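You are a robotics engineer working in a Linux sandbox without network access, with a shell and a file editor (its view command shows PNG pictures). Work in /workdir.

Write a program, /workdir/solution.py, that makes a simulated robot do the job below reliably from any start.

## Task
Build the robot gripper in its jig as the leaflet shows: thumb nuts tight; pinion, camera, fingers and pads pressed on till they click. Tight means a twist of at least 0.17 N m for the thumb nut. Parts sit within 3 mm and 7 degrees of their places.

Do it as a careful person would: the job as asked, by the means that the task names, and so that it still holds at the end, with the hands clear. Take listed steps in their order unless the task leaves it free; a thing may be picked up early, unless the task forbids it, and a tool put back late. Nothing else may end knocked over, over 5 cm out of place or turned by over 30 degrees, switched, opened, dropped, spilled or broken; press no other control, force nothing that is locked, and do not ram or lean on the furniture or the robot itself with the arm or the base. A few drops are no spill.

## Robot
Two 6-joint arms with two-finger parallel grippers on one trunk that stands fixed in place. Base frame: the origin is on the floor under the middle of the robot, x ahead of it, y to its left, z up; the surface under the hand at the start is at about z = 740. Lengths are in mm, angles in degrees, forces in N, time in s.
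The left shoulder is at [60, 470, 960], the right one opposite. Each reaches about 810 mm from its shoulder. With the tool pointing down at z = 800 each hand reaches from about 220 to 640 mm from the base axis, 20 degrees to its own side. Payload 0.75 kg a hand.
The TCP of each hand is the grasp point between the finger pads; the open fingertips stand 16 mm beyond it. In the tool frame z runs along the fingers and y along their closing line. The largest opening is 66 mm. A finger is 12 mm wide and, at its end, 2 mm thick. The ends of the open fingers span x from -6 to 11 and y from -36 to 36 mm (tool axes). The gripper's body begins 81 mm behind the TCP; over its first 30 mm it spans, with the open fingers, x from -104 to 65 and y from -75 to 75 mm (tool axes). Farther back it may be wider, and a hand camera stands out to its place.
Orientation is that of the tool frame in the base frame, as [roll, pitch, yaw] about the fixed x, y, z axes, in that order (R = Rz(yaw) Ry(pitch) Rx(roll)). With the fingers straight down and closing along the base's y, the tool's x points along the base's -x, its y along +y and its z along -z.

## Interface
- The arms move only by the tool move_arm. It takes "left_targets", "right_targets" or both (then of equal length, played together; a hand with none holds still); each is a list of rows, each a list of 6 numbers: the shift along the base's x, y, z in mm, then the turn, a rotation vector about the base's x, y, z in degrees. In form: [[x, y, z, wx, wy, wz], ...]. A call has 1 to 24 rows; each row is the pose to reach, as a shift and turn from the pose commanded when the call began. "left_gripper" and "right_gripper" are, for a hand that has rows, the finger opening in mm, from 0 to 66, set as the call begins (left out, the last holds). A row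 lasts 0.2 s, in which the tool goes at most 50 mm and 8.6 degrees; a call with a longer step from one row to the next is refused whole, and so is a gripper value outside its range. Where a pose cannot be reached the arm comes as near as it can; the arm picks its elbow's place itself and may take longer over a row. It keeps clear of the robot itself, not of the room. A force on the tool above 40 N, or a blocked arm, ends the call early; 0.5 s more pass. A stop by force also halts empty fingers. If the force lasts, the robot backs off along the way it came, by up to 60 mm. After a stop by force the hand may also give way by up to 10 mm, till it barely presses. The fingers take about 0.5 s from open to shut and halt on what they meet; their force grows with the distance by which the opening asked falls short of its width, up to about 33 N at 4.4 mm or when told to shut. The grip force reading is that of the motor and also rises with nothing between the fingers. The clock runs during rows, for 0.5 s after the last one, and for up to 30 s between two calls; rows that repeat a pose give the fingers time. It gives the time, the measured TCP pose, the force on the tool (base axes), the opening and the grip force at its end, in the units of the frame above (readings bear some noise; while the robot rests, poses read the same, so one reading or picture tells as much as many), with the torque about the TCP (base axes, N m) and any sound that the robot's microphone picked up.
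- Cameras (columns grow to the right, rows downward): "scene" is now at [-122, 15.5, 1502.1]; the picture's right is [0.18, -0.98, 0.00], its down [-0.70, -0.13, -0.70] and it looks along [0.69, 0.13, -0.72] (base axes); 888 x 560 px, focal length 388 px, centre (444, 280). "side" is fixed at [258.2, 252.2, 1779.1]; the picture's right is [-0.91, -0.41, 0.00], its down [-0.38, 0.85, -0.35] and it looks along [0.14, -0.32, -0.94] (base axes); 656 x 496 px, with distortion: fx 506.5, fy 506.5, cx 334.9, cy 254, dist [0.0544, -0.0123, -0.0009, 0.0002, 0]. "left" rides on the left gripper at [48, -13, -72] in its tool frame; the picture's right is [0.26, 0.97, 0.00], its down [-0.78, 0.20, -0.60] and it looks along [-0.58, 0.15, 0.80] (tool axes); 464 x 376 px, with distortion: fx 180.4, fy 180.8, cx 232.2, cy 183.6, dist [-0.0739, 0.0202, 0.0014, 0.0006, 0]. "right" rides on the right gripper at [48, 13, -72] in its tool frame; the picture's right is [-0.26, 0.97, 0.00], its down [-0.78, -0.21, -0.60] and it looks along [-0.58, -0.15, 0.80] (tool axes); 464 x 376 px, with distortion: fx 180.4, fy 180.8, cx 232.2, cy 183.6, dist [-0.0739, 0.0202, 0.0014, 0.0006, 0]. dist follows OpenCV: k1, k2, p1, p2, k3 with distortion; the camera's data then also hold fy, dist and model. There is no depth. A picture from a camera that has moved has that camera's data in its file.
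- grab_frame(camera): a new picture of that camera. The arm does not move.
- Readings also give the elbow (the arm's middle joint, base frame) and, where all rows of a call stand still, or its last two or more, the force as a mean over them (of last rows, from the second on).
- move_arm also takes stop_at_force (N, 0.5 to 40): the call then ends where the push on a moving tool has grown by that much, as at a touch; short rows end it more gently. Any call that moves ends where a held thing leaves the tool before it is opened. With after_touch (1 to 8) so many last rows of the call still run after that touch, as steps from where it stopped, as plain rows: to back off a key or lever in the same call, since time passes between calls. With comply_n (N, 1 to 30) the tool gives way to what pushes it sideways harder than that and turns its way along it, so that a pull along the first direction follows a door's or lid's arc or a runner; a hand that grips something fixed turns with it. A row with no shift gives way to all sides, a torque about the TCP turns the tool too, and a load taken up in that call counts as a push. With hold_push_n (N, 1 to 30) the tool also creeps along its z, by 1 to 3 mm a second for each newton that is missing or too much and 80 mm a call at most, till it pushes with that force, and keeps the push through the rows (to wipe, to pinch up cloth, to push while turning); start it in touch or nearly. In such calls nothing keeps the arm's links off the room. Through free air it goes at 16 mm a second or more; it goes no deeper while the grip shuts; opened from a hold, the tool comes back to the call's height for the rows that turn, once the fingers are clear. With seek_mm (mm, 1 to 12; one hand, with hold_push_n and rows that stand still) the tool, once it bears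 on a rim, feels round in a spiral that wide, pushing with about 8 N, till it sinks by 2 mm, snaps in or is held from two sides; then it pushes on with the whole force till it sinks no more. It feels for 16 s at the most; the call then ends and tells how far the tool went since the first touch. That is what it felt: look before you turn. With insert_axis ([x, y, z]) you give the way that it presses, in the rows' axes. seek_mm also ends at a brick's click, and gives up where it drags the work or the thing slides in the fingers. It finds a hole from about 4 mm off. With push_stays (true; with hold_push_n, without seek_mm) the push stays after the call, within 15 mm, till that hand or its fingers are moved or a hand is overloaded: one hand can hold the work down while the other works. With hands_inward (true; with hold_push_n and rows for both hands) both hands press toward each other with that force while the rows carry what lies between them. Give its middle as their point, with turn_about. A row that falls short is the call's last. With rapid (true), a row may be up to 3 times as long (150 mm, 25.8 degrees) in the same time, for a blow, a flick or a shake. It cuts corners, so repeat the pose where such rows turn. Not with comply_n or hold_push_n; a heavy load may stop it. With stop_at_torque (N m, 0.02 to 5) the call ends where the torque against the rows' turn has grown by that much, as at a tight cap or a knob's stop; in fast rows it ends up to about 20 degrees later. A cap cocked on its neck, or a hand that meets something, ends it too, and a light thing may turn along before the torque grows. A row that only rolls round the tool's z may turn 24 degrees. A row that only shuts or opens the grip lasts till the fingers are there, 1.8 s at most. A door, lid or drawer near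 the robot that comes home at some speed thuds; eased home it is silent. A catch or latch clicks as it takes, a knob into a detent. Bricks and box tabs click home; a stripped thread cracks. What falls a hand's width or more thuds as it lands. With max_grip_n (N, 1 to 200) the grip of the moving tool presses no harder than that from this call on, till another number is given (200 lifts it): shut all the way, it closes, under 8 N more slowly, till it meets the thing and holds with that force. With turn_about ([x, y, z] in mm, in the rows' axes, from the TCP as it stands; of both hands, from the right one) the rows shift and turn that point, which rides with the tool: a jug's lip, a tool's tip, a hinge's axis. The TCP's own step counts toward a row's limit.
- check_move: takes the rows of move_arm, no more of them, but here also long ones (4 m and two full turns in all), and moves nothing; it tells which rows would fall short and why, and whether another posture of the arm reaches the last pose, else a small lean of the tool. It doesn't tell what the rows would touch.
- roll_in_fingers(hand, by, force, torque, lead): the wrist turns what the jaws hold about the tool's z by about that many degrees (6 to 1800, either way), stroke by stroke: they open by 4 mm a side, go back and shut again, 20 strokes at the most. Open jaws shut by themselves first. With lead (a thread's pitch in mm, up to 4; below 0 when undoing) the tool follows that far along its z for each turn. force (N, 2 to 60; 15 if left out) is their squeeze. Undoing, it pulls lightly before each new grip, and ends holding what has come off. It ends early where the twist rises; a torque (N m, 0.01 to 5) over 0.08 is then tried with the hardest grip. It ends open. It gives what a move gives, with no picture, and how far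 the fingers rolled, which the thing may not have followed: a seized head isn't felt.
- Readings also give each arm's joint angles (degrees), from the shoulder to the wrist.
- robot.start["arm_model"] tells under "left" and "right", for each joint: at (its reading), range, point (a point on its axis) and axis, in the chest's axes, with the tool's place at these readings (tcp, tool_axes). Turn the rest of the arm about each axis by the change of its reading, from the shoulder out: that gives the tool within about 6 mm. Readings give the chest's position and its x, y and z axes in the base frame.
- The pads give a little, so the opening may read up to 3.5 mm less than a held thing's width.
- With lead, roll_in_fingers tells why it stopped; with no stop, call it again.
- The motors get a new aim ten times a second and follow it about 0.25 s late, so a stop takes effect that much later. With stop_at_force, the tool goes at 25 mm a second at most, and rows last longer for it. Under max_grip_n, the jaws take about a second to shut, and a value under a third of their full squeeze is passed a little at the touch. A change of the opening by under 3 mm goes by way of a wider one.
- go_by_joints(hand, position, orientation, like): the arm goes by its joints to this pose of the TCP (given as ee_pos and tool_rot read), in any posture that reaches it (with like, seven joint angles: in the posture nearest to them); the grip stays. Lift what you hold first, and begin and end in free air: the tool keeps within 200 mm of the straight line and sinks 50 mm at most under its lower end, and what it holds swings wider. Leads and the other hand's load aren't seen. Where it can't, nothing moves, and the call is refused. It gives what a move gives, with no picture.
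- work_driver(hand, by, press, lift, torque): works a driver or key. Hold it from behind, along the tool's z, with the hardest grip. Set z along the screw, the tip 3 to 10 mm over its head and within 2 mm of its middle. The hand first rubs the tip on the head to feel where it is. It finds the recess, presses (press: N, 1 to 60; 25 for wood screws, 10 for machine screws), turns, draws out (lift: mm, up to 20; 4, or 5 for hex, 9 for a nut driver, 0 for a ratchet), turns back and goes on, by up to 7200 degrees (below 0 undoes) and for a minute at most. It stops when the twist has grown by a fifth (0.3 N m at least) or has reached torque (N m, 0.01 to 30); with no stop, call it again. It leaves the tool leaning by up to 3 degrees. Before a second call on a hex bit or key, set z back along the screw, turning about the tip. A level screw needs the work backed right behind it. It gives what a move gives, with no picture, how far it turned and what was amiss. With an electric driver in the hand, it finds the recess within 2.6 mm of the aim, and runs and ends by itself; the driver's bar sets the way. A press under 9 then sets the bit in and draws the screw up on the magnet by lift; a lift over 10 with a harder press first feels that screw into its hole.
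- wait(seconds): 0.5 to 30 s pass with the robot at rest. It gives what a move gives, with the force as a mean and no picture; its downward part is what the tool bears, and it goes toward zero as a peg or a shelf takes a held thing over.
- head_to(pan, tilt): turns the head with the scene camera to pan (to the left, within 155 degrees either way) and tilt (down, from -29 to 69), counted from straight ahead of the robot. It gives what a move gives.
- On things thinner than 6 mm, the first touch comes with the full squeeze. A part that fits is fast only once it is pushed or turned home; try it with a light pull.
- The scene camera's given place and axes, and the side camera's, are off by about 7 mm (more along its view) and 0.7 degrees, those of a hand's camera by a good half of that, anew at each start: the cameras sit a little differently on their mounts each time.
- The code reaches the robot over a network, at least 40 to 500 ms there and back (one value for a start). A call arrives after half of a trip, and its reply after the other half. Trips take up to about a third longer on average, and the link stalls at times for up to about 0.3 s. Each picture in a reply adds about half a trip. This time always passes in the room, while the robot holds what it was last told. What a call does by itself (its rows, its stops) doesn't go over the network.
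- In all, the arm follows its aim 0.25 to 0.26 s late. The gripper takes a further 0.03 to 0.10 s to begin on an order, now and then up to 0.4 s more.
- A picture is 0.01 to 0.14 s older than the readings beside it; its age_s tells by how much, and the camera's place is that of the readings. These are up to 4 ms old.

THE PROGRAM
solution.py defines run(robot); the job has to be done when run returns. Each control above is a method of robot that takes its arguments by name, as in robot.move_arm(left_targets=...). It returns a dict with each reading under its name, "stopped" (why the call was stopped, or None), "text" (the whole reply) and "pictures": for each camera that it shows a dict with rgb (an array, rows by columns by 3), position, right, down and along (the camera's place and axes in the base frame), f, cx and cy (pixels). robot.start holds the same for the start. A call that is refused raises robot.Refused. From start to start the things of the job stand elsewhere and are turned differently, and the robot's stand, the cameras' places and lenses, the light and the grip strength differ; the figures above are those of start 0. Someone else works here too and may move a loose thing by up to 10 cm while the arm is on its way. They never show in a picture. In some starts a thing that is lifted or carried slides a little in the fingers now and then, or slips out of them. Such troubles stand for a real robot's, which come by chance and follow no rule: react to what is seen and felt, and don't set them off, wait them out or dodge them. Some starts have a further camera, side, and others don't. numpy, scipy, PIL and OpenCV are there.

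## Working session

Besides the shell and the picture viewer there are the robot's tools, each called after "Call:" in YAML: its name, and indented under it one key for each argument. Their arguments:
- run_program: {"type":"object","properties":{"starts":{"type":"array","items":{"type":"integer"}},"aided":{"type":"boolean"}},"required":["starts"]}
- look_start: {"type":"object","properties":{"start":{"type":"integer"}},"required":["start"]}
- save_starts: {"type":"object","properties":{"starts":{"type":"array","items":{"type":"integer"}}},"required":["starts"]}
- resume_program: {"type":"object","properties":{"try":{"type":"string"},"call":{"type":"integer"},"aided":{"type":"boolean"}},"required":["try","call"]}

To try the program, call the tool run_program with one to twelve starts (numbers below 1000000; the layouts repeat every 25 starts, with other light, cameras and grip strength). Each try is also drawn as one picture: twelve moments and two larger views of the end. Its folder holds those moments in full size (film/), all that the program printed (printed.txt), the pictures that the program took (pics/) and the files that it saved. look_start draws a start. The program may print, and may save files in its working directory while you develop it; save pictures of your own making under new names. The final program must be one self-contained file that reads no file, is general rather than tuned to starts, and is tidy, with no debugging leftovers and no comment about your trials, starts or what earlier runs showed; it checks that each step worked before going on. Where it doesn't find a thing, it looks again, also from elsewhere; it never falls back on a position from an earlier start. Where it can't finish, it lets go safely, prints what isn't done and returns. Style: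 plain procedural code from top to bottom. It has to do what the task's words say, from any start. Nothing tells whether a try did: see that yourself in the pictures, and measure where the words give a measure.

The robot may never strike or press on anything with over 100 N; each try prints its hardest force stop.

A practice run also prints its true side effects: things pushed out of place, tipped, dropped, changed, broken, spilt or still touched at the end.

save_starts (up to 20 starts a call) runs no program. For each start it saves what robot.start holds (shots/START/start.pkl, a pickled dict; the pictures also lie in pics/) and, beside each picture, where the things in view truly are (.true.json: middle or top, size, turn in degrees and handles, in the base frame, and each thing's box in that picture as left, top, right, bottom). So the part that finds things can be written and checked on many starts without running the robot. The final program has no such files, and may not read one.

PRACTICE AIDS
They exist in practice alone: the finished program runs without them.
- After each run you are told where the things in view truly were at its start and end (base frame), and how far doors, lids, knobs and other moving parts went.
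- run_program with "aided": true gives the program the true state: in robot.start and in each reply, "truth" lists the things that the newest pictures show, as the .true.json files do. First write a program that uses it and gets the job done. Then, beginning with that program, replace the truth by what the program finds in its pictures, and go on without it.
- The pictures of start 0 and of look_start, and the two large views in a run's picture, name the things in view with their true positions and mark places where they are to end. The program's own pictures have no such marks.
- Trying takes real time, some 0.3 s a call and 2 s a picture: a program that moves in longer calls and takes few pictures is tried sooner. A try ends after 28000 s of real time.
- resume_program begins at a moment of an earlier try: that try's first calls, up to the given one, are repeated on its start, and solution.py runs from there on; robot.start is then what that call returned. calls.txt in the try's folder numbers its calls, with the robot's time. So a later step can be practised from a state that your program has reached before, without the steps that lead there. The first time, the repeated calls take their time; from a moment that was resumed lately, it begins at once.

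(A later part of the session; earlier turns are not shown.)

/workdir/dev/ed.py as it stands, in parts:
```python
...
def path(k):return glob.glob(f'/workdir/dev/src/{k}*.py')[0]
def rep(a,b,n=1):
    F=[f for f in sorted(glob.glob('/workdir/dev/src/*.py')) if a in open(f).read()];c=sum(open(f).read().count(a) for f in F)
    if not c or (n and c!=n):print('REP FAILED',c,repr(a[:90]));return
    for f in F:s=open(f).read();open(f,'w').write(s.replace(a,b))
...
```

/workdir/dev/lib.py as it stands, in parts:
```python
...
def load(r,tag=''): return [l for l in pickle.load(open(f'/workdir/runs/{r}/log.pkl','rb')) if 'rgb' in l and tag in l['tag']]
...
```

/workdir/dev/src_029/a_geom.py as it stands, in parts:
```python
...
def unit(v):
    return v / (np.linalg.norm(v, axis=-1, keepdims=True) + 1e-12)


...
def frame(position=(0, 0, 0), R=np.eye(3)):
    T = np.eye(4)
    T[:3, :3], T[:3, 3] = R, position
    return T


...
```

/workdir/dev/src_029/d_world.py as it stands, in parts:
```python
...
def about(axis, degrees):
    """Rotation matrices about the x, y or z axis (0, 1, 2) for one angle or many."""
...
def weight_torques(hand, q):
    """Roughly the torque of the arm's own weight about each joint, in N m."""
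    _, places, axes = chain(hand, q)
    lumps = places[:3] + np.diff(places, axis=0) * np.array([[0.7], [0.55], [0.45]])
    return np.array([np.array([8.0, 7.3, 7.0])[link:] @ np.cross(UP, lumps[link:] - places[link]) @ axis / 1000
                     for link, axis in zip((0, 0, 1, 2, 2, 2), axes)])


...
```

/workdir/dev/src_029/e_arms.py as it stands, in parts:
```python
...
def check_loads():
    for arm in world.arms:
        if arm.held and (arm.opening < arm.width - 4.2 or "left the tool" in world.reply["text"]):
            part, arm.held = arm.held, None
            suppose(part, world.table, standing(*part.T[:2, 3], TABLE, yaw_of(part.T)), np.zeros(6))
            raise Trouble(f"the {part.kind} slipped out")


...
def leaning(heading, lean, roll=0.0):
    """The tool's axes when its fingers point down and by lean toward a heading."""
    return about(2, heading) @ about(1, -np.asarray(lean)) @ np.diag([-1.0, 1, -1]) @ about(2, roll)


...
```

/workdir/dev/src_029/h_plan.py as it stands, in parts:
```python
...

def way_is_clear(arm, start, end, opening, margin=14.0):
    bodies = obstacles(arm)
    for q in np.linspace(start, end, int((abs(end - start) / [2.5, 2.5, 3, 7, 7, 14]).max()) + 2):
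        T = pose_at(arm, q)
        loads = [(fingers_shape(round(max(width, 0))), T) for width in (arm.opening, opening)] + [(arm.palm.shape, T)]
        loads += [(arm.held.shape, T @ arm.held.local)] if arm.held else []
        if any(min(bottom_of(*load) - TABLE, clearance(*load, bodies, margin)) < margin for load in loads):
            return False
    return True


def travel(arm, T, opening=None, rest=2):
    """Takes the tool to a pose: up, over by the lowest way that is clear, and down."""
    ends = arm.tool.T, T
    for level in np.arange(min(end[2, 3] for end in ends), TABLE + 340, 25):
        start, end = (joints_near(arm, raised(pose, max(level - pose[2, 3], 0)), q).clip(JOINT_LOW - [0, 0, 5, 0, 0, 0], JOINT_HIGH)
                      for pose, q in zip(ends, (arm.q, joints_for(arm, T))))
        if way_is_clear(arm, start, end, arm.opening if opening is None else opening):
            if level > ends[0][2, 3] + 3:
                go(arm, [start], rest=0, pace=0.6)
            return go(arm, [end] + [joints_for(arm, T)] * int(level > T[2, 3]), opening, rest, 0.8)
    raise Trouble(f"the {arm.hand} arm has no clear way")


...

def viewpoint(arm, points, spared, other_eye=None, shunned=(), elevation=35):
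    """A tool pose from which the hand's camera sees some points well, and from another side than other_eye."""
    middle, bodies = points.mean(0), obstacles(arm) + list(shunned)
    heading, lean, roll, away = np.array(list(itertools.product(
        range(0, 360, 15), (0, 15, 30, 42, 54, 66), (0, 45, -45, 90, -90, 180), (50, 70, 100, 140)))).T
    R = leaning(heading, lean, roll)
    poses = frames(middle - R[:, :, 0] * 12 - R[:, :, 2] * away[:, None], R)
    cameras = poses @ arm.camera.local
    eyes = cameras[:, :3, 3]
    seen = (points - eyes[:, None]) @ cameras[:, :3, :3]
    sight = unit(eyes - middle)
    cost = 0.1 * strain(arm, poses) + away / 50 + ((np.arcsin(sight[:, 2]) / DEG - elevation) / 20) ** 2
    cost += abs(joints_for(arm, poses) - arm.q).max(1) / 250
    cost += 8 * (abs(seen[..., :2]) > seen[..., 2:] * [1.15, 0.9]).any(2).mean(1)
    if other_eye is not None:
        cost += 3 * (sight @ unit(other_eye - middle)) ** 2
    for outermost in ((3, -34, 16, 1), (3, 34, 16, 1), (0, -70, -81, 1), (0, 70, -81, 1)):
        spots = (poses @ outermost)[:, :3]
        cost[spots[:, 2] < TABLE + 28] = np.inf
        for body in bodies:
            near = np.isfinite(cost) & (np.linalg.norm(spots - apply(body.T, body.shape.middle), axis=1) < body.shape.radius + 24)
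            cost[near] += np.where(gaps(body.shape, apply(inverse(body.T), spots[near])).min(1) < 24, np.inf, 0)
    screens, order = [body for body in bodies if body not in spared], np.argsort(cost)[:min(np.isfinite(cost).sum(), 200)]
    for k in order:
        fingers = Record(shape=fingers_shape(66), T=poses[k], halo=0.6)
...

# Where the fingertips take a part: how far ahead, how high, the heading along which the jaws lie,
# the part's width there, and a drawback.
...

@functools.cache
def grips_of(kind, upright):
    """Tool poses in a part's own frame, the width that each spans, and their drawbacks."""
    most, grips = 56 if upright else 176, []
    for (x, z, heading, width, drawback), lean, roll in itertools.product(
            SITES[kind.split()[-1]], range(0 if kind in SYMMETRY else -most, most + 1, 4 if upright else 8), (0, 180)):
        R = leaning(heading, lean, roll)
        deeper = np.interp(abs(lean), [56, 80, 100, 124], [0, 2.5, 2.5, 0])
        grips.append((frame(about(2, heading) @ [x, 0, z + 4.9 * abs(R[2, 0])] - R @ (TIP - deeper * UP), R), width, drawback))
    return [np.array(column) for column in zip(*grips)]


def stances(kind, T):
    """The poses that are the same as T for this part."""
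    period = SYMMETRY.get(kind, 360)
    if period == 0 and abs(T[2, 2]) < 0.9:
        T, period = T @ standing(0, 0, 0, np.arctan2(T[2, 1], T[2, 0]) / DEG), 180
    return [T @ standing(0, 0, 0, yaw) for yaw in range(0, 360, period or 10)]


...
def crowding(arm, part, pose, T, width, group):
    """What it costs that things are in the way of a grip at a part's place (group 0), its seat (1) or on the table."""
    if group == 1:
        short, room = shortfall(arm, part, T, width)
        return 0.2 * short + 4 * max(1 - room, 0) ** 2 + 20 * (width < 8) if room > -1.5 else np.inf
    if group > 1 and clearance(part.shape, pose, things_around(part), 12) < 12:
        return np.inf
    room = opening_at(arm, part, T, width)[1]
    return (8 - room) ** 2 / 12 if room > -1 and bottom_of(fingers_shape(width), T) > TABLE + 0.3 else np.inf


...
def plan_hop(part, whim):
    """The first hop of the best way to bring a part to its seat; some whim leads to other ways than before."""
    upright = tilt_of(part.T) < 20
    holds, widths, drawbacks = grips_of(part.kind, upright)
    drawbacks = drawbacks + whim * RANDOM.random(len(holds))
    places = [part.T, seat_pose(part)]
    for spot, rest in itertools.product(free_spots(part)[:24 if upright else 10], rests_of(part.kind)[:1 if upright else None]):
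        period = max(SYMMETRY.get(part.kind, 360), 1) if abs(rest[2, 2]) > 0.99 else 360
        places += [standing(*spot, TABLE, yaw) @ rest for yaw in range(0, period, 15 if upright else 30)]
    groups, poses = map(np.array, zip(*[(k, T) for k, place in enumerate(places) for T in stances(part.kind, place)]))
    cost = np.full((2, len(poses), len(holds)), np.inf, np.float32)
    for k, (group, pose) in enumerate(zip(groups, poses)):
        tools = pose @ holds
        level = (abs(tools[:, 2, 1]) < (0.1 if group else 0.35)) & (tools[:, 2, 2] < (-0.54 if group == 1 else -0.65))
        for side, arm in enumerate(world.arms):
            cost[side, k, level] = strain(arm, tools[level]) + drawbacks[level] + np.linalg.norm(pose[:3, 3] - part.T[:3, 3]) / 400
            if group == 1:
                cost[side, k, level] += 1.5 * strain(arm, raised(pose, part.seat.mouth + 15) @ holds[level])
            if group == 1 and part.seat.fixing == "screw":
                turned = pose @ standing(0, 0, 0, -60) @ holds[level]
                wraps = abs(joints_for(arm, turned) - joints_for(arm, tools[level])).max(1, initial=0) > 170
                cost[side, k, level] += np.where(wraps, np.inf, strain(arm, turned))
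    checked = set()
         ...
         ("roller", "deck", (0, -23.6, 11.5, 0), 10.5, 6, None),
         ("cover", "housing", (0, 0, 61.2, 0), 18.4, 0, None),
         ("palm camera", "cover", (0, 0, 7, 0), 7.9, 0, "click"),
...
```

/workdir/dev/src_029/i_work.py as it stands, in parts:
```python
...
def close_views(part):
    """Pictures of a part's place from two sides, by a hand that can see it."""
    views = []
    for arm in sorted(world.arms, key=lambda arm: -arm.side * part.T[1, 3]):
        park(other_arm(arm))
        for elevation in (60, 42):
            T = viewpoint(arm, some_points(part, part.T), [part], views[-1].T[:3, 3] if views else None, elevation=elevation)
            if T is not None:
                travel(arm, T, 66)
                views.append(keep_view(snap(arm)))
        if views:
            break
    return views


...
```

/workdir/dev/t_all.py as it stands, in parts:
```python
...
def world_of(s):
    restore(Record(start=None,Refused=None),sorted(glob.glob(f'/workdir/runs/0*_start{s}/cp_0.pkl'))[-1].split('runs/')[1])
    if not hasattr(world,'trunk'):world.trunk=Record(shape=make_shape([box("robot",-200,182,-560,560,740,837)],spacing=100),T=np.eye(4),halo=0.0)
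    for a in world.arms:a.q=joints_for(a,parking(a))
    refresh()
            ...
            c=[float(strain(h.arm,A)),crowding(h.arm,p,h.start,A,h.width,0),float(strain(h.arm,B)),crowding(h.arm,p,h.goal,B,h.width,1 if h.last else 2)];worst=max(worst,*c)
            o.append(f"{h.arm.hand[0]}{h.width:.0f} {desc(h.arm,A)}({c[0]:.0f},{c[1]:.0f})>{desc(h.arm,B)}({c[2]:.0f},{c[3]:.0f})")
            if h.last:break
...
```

```bash
cd /workdir; python - <<'E'
import pickle
s=pickle.load(open('shots/0/start.pkl','rb'))
for h in('right',):
    m=s['arm_model'][h];print([j['range'] for j in (m['joints'] if 'joints' in m else m)])
E
sed -n '/^SHOULDERS\|^LINKS\|^JOINT/p' dev/src/*.py; dev/show solve_joints chain weight_torques
```

```text
SHOULDERS = {"left": np.array([60.0, 470.0, 960.0]), "right": np.array([60.0, -470.0, 960.0])}
JOINT_SIGNS = {"left": np.array([-1, 1, 1, -1, 1, -1]), "right": np.ones(6)}
LINKS = np.array([305.85, 300.0, 199.74])
JOINT_LOW = np.array([-170, -95, 27, -168, 7, -169])
JOINT_HIGH = np.array([170, 66, 172, 168, 120, 169])
def solve_joints(hand, T, links=LINKS):
    """Joint angles for one tool pose or many; out of reach, the elbow comes out nearly straight."""
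    wrist = T[..., :3, 3] - T[..., :3, 2] * links[2] - SHOULDERS[hand]
    bend = np.arccos(np.clip((dot(wrist, wrist) - links[0] ** 2 - links[1] ** 2) / (2 * links[0] * links[1]), -1, 0.978))
    waist = np.arctan2(wrist[..., 1], wrist[..., 0]) / DEG
    upper = (np.arctan2(np.hypot(wrist[..., 0], wrist[..., 1]), wrist[..., 2])
             - np.arctan2(links[1] * np.sin(bend), links[0] + links[1] * np.cos(bend))) / DEG
    M = np.swapaxes(about(2, waist) @ about(1, upper + bend / DEG), -1, -2) @ T[..., :3, :3]
    return np.stack([waist, upper - ELBOW_BEND, bend / DEG + ELBOW_BEND, np.arctan2(M[..., 1, 2], M[..., 0, 2]) / DEG,
                     np.arccos(np.clip(M[..., 2, 2], -1, 1)) / DEG, np.arctan2(M[..., 2, 1], -M[..., 2, 0]) / DEG], -1)
def chain(hand, q, links=LINKS):
    """The tool's pose, the places of shoulder, elbow, wrist and TCP, and the six joint axes."""
    waist = about(2, q[0])
    forearm = waist @ about(1, q[1] + q[2])
    rolled = forearm @ about(2, q[3])
    tool = rolled @ about(1, q[4]) @ about(2, q[5])
    ways = np.array([waist @ about(1, q[1] + ELBOW_BEND)[:, 2], forearm[:, 2], tool[:, 2]])
    places = np.cumsum(np.vstack([SHOULDERS[hand], ways * links[:, None]]), axis=0)
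    return frame(places[3], tool), places, np.array([UP, waist[:, 1], waist[:, 1], ways[1], rolled[:, 1], ways[2]])
def weight_torques(hand, q):
    """Roughly the torque of the arm's own weight about each joint, in N m."""
    _, places, axes = chain(hand, q)
    lumps = places[:3] + np.diff(places, axis=0) * np.array([[0.7], [0.55], [0.45]])
    return np.array([np.array([8.0, 7.3, 7.0])[link:] @ np.cross(UP, lumps[link:] - places[link]) @ axis / 1000
                     for link, axis in zip((0, 0, 1, 2, 2, 2), axes)])
  File "<stdin>", line 4, in <module>
TypeError: string indices must be integers, not 'str'
```

```bash
cd /workdir; python - <<'E'
import pickle
s=pickle.load(open('shots/0/start.pkl','rb'))
print(s['arm_model']['right']['range'])
E
grep -n "JOINT_HIGH\|MARGINS" dev/src/*.py | cut -c1-170; python - <<'E'
import sys;sys.path.insert(0,'/workdir/dev')
from t_all import *
E=[]
for s in range(25):
    world_of(s);E+=[a.errors[:12] for a in world.arms]
print(np.mean(E,0),np.std(E,0),np.min(E,0),sep='\n')
a=world.arms[1];print(weight_torques('right',np.array([30,66,50,0,20,0.]))*SAG)
E
```

```text
[[-175.0, 175.0], [-104.0, 70.0], [0.0, 0.0], [2.0, 178.0], [-175.0, 175.0], [-105.0, 126.0], [-175.0, 175.0]]
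dev/src/d_world.py:8:JOINT_HIGH = np.array([170, 66, 172, 168, 120, 169])
dev/src/e_arms.py:11:MARGINS = np.array([3, 3, 9, 3, 4, 3])
dev/src/e_arms.py:64:    q = solve_joints(arm.hand, read_pose(arm.hand)).clip(JOINT_LOW - MARGINS, JOINT_HIGH + 3)
dev/src/e_arms.py:90:        start, aim = path[-1], np.clip(aim, JOINT_LOW - MARGINS, JOINT_HIGH + 3)
dev/src/e_arms.py:207:    return ((q > JOINT_LOW) & (q < JOINT_HIGH)).all(-1)
dev/src/h_plan.py:42:        start, end = (joints_near(arm, raised(pose, max(level - pose[2, 3], 0)), q).clip(JOINT_LOW - [0, 0, 5, 0, 0, 0], JOINT_HIGH)
[ 0.22 -0.01 -0.03 -0.2   0.17  0.75  0.    0.01  0.01  0.06  0.04  0.  ]
[0.85 0.19 0.33 2.17 1.43 2.08 0.   0.01 0.01 0.07 0.04 0.  ]
[-1.67 -0.47 -0.75 -5.49 -3.67 -4.08  0.   -0.01 -0.01 -0.09 -0.04  0.  ]
[ 0.    1.4   0.51 -0.    0.22 -0.  ]
```

```bash
cd /workdir; dev/e <<'E'
rep("JOINT_HIGH = np.array([170, 66, 172, 168, 120, 169])","JOINT_HIGH = np.array([170, 68.2, 172, 168, 120, 169])")
rep("JOINT_HIGH + 3)","JOINT_HIGH + 1.6)",2)
rep('''(arm.opening < arm.width - 4.2 or''','''(abs(arm.opening - arm.width) > 4.2 or''')
rep('''    for level in np.arange(min(end[2, 3] for end in ends), TABLE + 340, 25):''','''    for margin, level in itertools.product((14, 6), np.arange(min(end[2, 3] for end in ends), TABLE + 340, 25)):''')
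rep('''arm.opening if opening is None else opening):''','''arm.opening if opening is None else opening, margin):''')
rep('''opening, margin=14.0):''','''opening, margin):''')
rep('''def viewpoint(arm, points, spared, other_eye=None, shunned=(), elevation=35):
    """A tool pose from which the hand's camera sees some points well, and from another side than other_eye."""''','''def viewpoint(arm, points, spared, other_eyes, shunned=(), elevation=35):
    """A tool pose from which the hand's camera sees some points well, across the lines of sight of some other eyes."""''')
rep('''    if other_eye is not None:
        cost += 3 * (sight @ unit(other_eye - middle)) ** 2
''','''    cost += sum(3 * (sight @ unit(eye - middle)) ** 2 for eye in other_eyes)
''')
rep('''[part], views[-1].T[:3, 3] if views else None, elevation=elevation)''','''[part], [view.T[:3, 3] for view in views], elevation=elevation)''')
src=open('dev/src/h_plan.py').read()
a=src.index('# Where the fingertips take a part');b=src.index('@functools.cache\ndef grips_of')
rep(src[a:b],'''# Where the fingertips take a part: how far along its x, how far ahead and how high they are, the heading
# along which the jaws lie, the part's width there, and a drawback. Makeshift grips only bring it nearer.
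MAKESHIFT = 4
SITES = {"battery": [(0, 0, 27, 90, 18, 0), (0, 0, 27, 0, 32, 0), (0, 0, 33.5, 90, 18, 9)],
         "controller": [(0, 0, 27, 90, 14, 0), (0, 0, 27, 0, 38, 0), (0, 0, 33.5, 90, 14, 9)],
         "servo": [(0, 0, 27, 0, 20, 0), (0, 0, 27, 90, 40, 0), (0, 0, 33.5, 90, 40, 9)],
         "deck": [(0, 0, 2.5, 0, 58, 0), (-30, 0, 2.5, 0, 58, 2)],
         "cover": [(0, 0, 1.2, 0, 58, 0), (-30, 0, 1.2, 0, 58, 3)] + [(0, 2, 6.6, way, 6, 4) for way in range(40, 141, 25)],
         "pinion": [(0, 0, 3, 0, 17, 0), (0, 3, 6, 0, 17, 4)],
         "roller": [(0, 2, 4.5, 0, 12, 0), (0, 3, 6.5, 0, 12, 4)],
         "spacer": [(0, 0, 4, 0, 16, 0), (0, 3, 7.5, 0, 16, 4)],
         "camera": [(0, 0, 4, 0, 24, 0), (0, 3, 8.5, 0, 24, 2), (0, 3, 14.4, 0, 15, 4)],
         "nut": [(0, 0, 13, 0, 24, 0), (0, 3, 16.5, 0, 24, 2)],
         "rack": [(0, 0, 18, way, 10, 0) for way in (0, 90)] + [(0, 2, 26, way, 10, 4) for way in (0, 90)],
         "finger": [(0, 0, 6, 0, 22, 0), (0, 0, 6, 90, 22, 0), (-1, 0, 22, 0, 21, 0), (-4.7, 0, 49, 0, 16, 4), (-4.7, 0, 49, 90, 8, 4)],
         "pad": [(0, 0, 10, 0, 24, 0), (0, 0, 10, 90, 16, 0), (0, 1, 18, 0, 24, 2), (0, 1, 18, 90, 16, 2)]
         + [(0, 2, 13, way, width, 6) for way, width in ((22, 26.5), (45, 26), (135, 26), (158, 26.5))]}


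''')
fn('''@functools.cache
def grips_of(kind, upright):
    """Tool poses in a part's own frame, the width that each spans, and their drawbacks."""
    most, grips = 60 if upright else 176, []
    for (x, ahead, z, heading, width, drawback), lean, roll in itertools.product(
            SITES[kind.split()[-1]], range(0 if kind in SYMMETRY else -most, most + 1, 4 if upright else 8), (0, 180)):
        R = leaning(heading, lean, roll)
        deeper = np.interp(abs(lean), [56, 80, 100, 124], [0, 2.5, 2.5, 0])
        tip = about(2, heading) @ [ahead * np.sign(lean), 0, z + 4.9 * abs(R[2, 0])] + [x, 0, 0]
        grips.append((frame(tip - R @ (TIP - deeper * UP), R), width, drawback))
    return [np.array(column) for column in zip(*grips)]
''','grips_of')
rep('''    drawbacks = drawbacks + whim * RANDOM.random(len(holds))
''','''    firm, drawbacks = drawbacks < MAKESHIFT, drawbacks + whim * RANDOM.random(len(holds))
''')
rep('''        level = (abs(tools[:, 2, 1]) < (0.1 if group else 0.35)) & (tools[:, 2, 2] < (-0.54 if group == 1 else -0.65))
''','''        level = (abs(tools[:, 2, 1]) < (0.1 if group else 0.35)) & (-tools[:, 2, 2] > (0.48, 0.54, 0.65)[min(group, 2)])
        level &= firm | (group != 1)
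''')
rep(''' + 20 * (width < 8) if room''',''' if room''')
rep('''("cover", "housing", (0, 0, 61.2, 0), 18.4, 0, None)''','''("cover", "housing", (0, 0, 61.2, 0), 19.2, 0, None)''')
E
dev/show grips_of | head -5; grep -c functools.cache dev/src/h_plan.py
cat > dev/all <<'E'
#!/bin/bash
cd /workdir; python dev/t_all.py $1 $(seq 0 12) > /tmp/a.txt 2>&1 & python dev/t_all.py $1 $(seq 13 24) > /tmp/b.txt 2>&1; wait; cat /tmp/a.txt /tmp/b.txt | grep -v '^[0-9]* [-0-9]* $'
E
chmod +x dev/all; time dev/all a,e,i,o,u
```

```text
def grips_of(kind, upright):
    """Tool poses in a part's own frame, the width that each spans, and their drawbacks."""
    most, grips = 56 if upright else 176, []
    for (x, z, heading, width, drawback), lean, roll in itertools.product(
            SITES[kind.split()[-1]], range(0 if kind in SYMMETRY else -most, most + 1, 4 if upright else 8), (0, 180)):
1
3 35 orange pad[597, -103] FAIL
5 45 blue finger[731, -252] FAIL | orange pad[671, -67] r16 h34l48(5,4)>h1l48(3,0)
6 39 palm camera[650, -59] r24 h50l44(5,5)>h30l44(1,0)
10 42 palm camera[665, -69] FAIL
20 36 palm camera[652, -38] FAIL
21 35 orange pad[679, -152] FAILTraceback (most recent call last):
  File "<stdin>", line 16, in <module>
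FileNotFoundError: [Errno 2] No such file or directory: 'dev/src/h_plan.py'

real	2m58.182s
user	5m33.185s
sys	0m0.259s
```

```bash
cd /workdir; cat dev/e; diff -r dev/src dev/src_029 | grep -c '^<'
```

```text
#!/bin/bash
# e <<EOF : run an edit script
cd /workdir/dev; (echo "import sys;sys.path.insert(0,'.');from ed import *"; cat) | python -
11
```

```bash
cd /workdir; cat dev/ed.py; diff -r dev/src dev/src_029 | grep '^<' | cut -c1-110; dev/e <<'E'
src=open('/workdir/dev/src/h_plan.py').read()
a=src.index('# Where the fingertips take a part');b=src.index('def stances')
rep(src[a:b],'''# Where the fingertips take a part: how far along its x, how far ahead and how high they are, the heading
# along which the jaws lie, the part's width there, and a drawback. Makeshift grips only bring it nearer.
MAKESHIFT = 4
SITES = {"battery": [(0, 0, 27, 90, 18, 0), (0, 0, 27, 0, 32, 0), (0, 0, 33.5, 90, 18, 9)],
         "controller": [(0, 0, 27, 90, 14, 0), (0, 0, 27, 0, 38, 0), (0, 0, 33.5, 90, 14, 9)],
         "servo": [(0, 0, 27, 0, 20, 0), (0, 0, 27, 90, 40, 0), (0, 0, 33.5, 90, 40, 9)],
         "deck": [(0, 0, 2.5, 0, 58, 0), (-30, 0, 2.5, 0, 58, 2)],
         "cover": [(0, 0, 1.2, 0, 58, 0), (-30, 0, 1.2, 0, 58, 3)] + [(0, 2, 6.6, way, 6, 4) for way in range(40, 141, 25)],
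         "pinion": [(0, 0, 3, 0, 17, 0), (0, 3, 6, 0, 17, 4)],
         "roller": [(0, 2, 4.5, 0, 12, 0), (0, 3, 6.5, 0, 12, 4)],
         "spacer": [(0, 0, 4, 0, 16, 0), (0, 3, 7.5, 0, 16, 4)],
         "camera": [(0, 0, 4, 0, 24, 0), (0, 3, 8.5, 0, 24, 2), (0, 3, 14.4, 0, 15, 4)],
         "nut": [(0, 0, 13, 0, 24, 0), (0, 3, 16.5, 0, 24, 2)],
         "rack": [(0, 0, 18, way, 10, 0) for way in (0, 90)] + [(0, 2, 26, way, 10, 4) for way in (0, 90)],
         "finger": [(0, 0, 6, 0, 22, 0), (0, 0, 6, 90, 22, 0), (-1, 0, 22, 0, 21, 0),
                    (-4.7, 0, 49, 0, 16, 4), (-4.7, 0, 49, 90, 8, 4)],
         "pad": [(0, 0, 10, 0, 24, 0), (0, 0, 10, 90, 16, 0), (0, 1, 18, 0, 24, 2), (0, 1, 18, 90, 16, 2),
                 (0, 2, 13, 22, 26, 6), (0, 2, 13, 45, 26, 6), (0, 2, 13, 135, 26, 6), (0, 2, 13, 158, 26, 6)]}


@functools.cache
def grips_of(kind, upright):
    """Tool poses in a part's own frame, the width that each spans, and their drawbacks."""
    most, grips = 60 if upright else 176, []
    for (x, ahead, z, heading, width, drawback), lean, roll in itertools.product(
            SITES[kind.split()[-1]], range(0 if kind in SYMMETRY else -most, most + 1, 4 if upright else 8), (0, 180)):
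        R = leaning(heading, lean, roll)
        deeper = np.interp(abs(lean), [56, 80, 100, 124], [0, 2.5, 2.5, 0])
        tip = about(2, heading) @ [ahead * np.sign(lean), 0, z + 4.9 * abs(R[2, 0])] + [x, 0, 0]
        grips.append((frame(tip - R @ (TIP - deeper * UP), R), width, drawback))
    return [np.array(column) for column in zip(*grips)]


''')
rep('''    drawbacks = drawbacks + whim * RANDOM.random(len(holds))
''','''    firm, drawbacks = drawbacks < MAKESHIFT, drawbacks + whim * RANDOM.random(len(holds))
''')
rep('''        level = (abs(tools[:, 2, 1]) < (0.1 if group else 0.35)) & (tools[:, 2, 2] < (-0.54 if group == 1 else -0.65))
''','''        level = (abs(tools[:, 2, 1]) < (0.1 if group else 0.35)) & (-tools[:, 2, 2] > (0.48, 0.54, 0.65)[min(group, 2)])
        level &= firm | (group != 1)
''')
rep(''' + 20 * (width < 8) if room''',''' if room''')
rep('''("cover", "housing", (0, 0, 61.2, 0), 18.4, 0, None)''','''("cover", "housing", (0, 0, 61.2, 0), 19.2, 0, None)''')
E
sed -i 's/o.append(f"{h.arm.hand\[0\]}{h.width:.0f} /z=apply(h.hold,TIP)[2];o.append(f"{h.arm.hand[0]}{h.width:.0f}z{z:.0f} /' dev/t_all.py
time dev/all a,e,i,o,u
```

```text
import glob,re
def path(k):return glob.glob(f'/workdir/dev/src/{k}*.py')[0]
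def rep(a,b,n=1):
    F=[f for f in sorted(glob.glob('/workdir/dev/src/*.py')) if a in open(f).read()];c=sum(open(f).read().count(a) for f in F)
    if not c or (n and c!=n):print('REP FAILED',c,repr(a[:90]));return
    for f in F:s=open(f).read();open(f,'w').write(s.replace(a,b))
def fn(text,name=None):
    """replace (or delete, with text='') the top-level function of that name"""
    name=name or re.search(r'def (\w+)',text).group(1)
    for f in glob.glob('/workdir/dev/src/*.py'):
        s=open(f).read();m=re.search(r'^(@[^\n]*\n)?def '+name+r'\(.*?(?=^\S|\Z)',s,re.S|re.M)
        if m:open(f,'w').write(s[:m.start()]+(text.strip('\n')+'\n\n\n' if text else '')+s[m.end():]);return
    print('FN FAILED',name)
< JOINT_HIGH = np.array([170, 68.2, 172, 168, 120, 169])
<     q = solve_joints(arm.hand, read_pose(arm.hand)).clip(JOINT_LOW - MARGINS, JOINT_HIGH + 1.6)
<         if arm.held and (abs(arm.opening - arm.width) > 4.2 or "left the tool" in world.reply["text"]):
<         start, aim = path[-1], np.clip(aim, JOINT_LOW - MARGINS, JOINT_HIGH + 1.6)
< def way_is_clear(arm, start, end, opening, margin):
<     for margin, level in itertools.product((14, 6), np.arange(min(end[2, 3] for end in ends), TABLE + 340, 2
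<         if way_is_clear(arm, start, end, arm.opening if opening is None else opening, margin):
< def viewpoint(arm, points, spared, other_eyes, shunned=(), elevation=35):
<     """A tool pose from which the hand's camera sees some points well, across the lines of sight of some oth
<     cost += sum(3 * (sight @ unit(eye - middle)) ** 2 for eye in other_eyes)
<             T = viewpoint(arm, some_points(part, part.T), [part], [view.T[:3, 3] for view in views], elevati
3 35 orange pad[597, -103] r16z22 h5l56(2,5)>h-0l56(2,0)
5 45 orange pad[671, -67] r16z14 h34l56(8,2)>h1l56(2,0)
20 36 palm camera[652, -38] FAIL
21 35 orange pad[679, -152] r16z14 h-11l52(5,0)>h-0l52(2,0)
real	2m50.668s
user	5m32.081s
sys	0m0.341s
```

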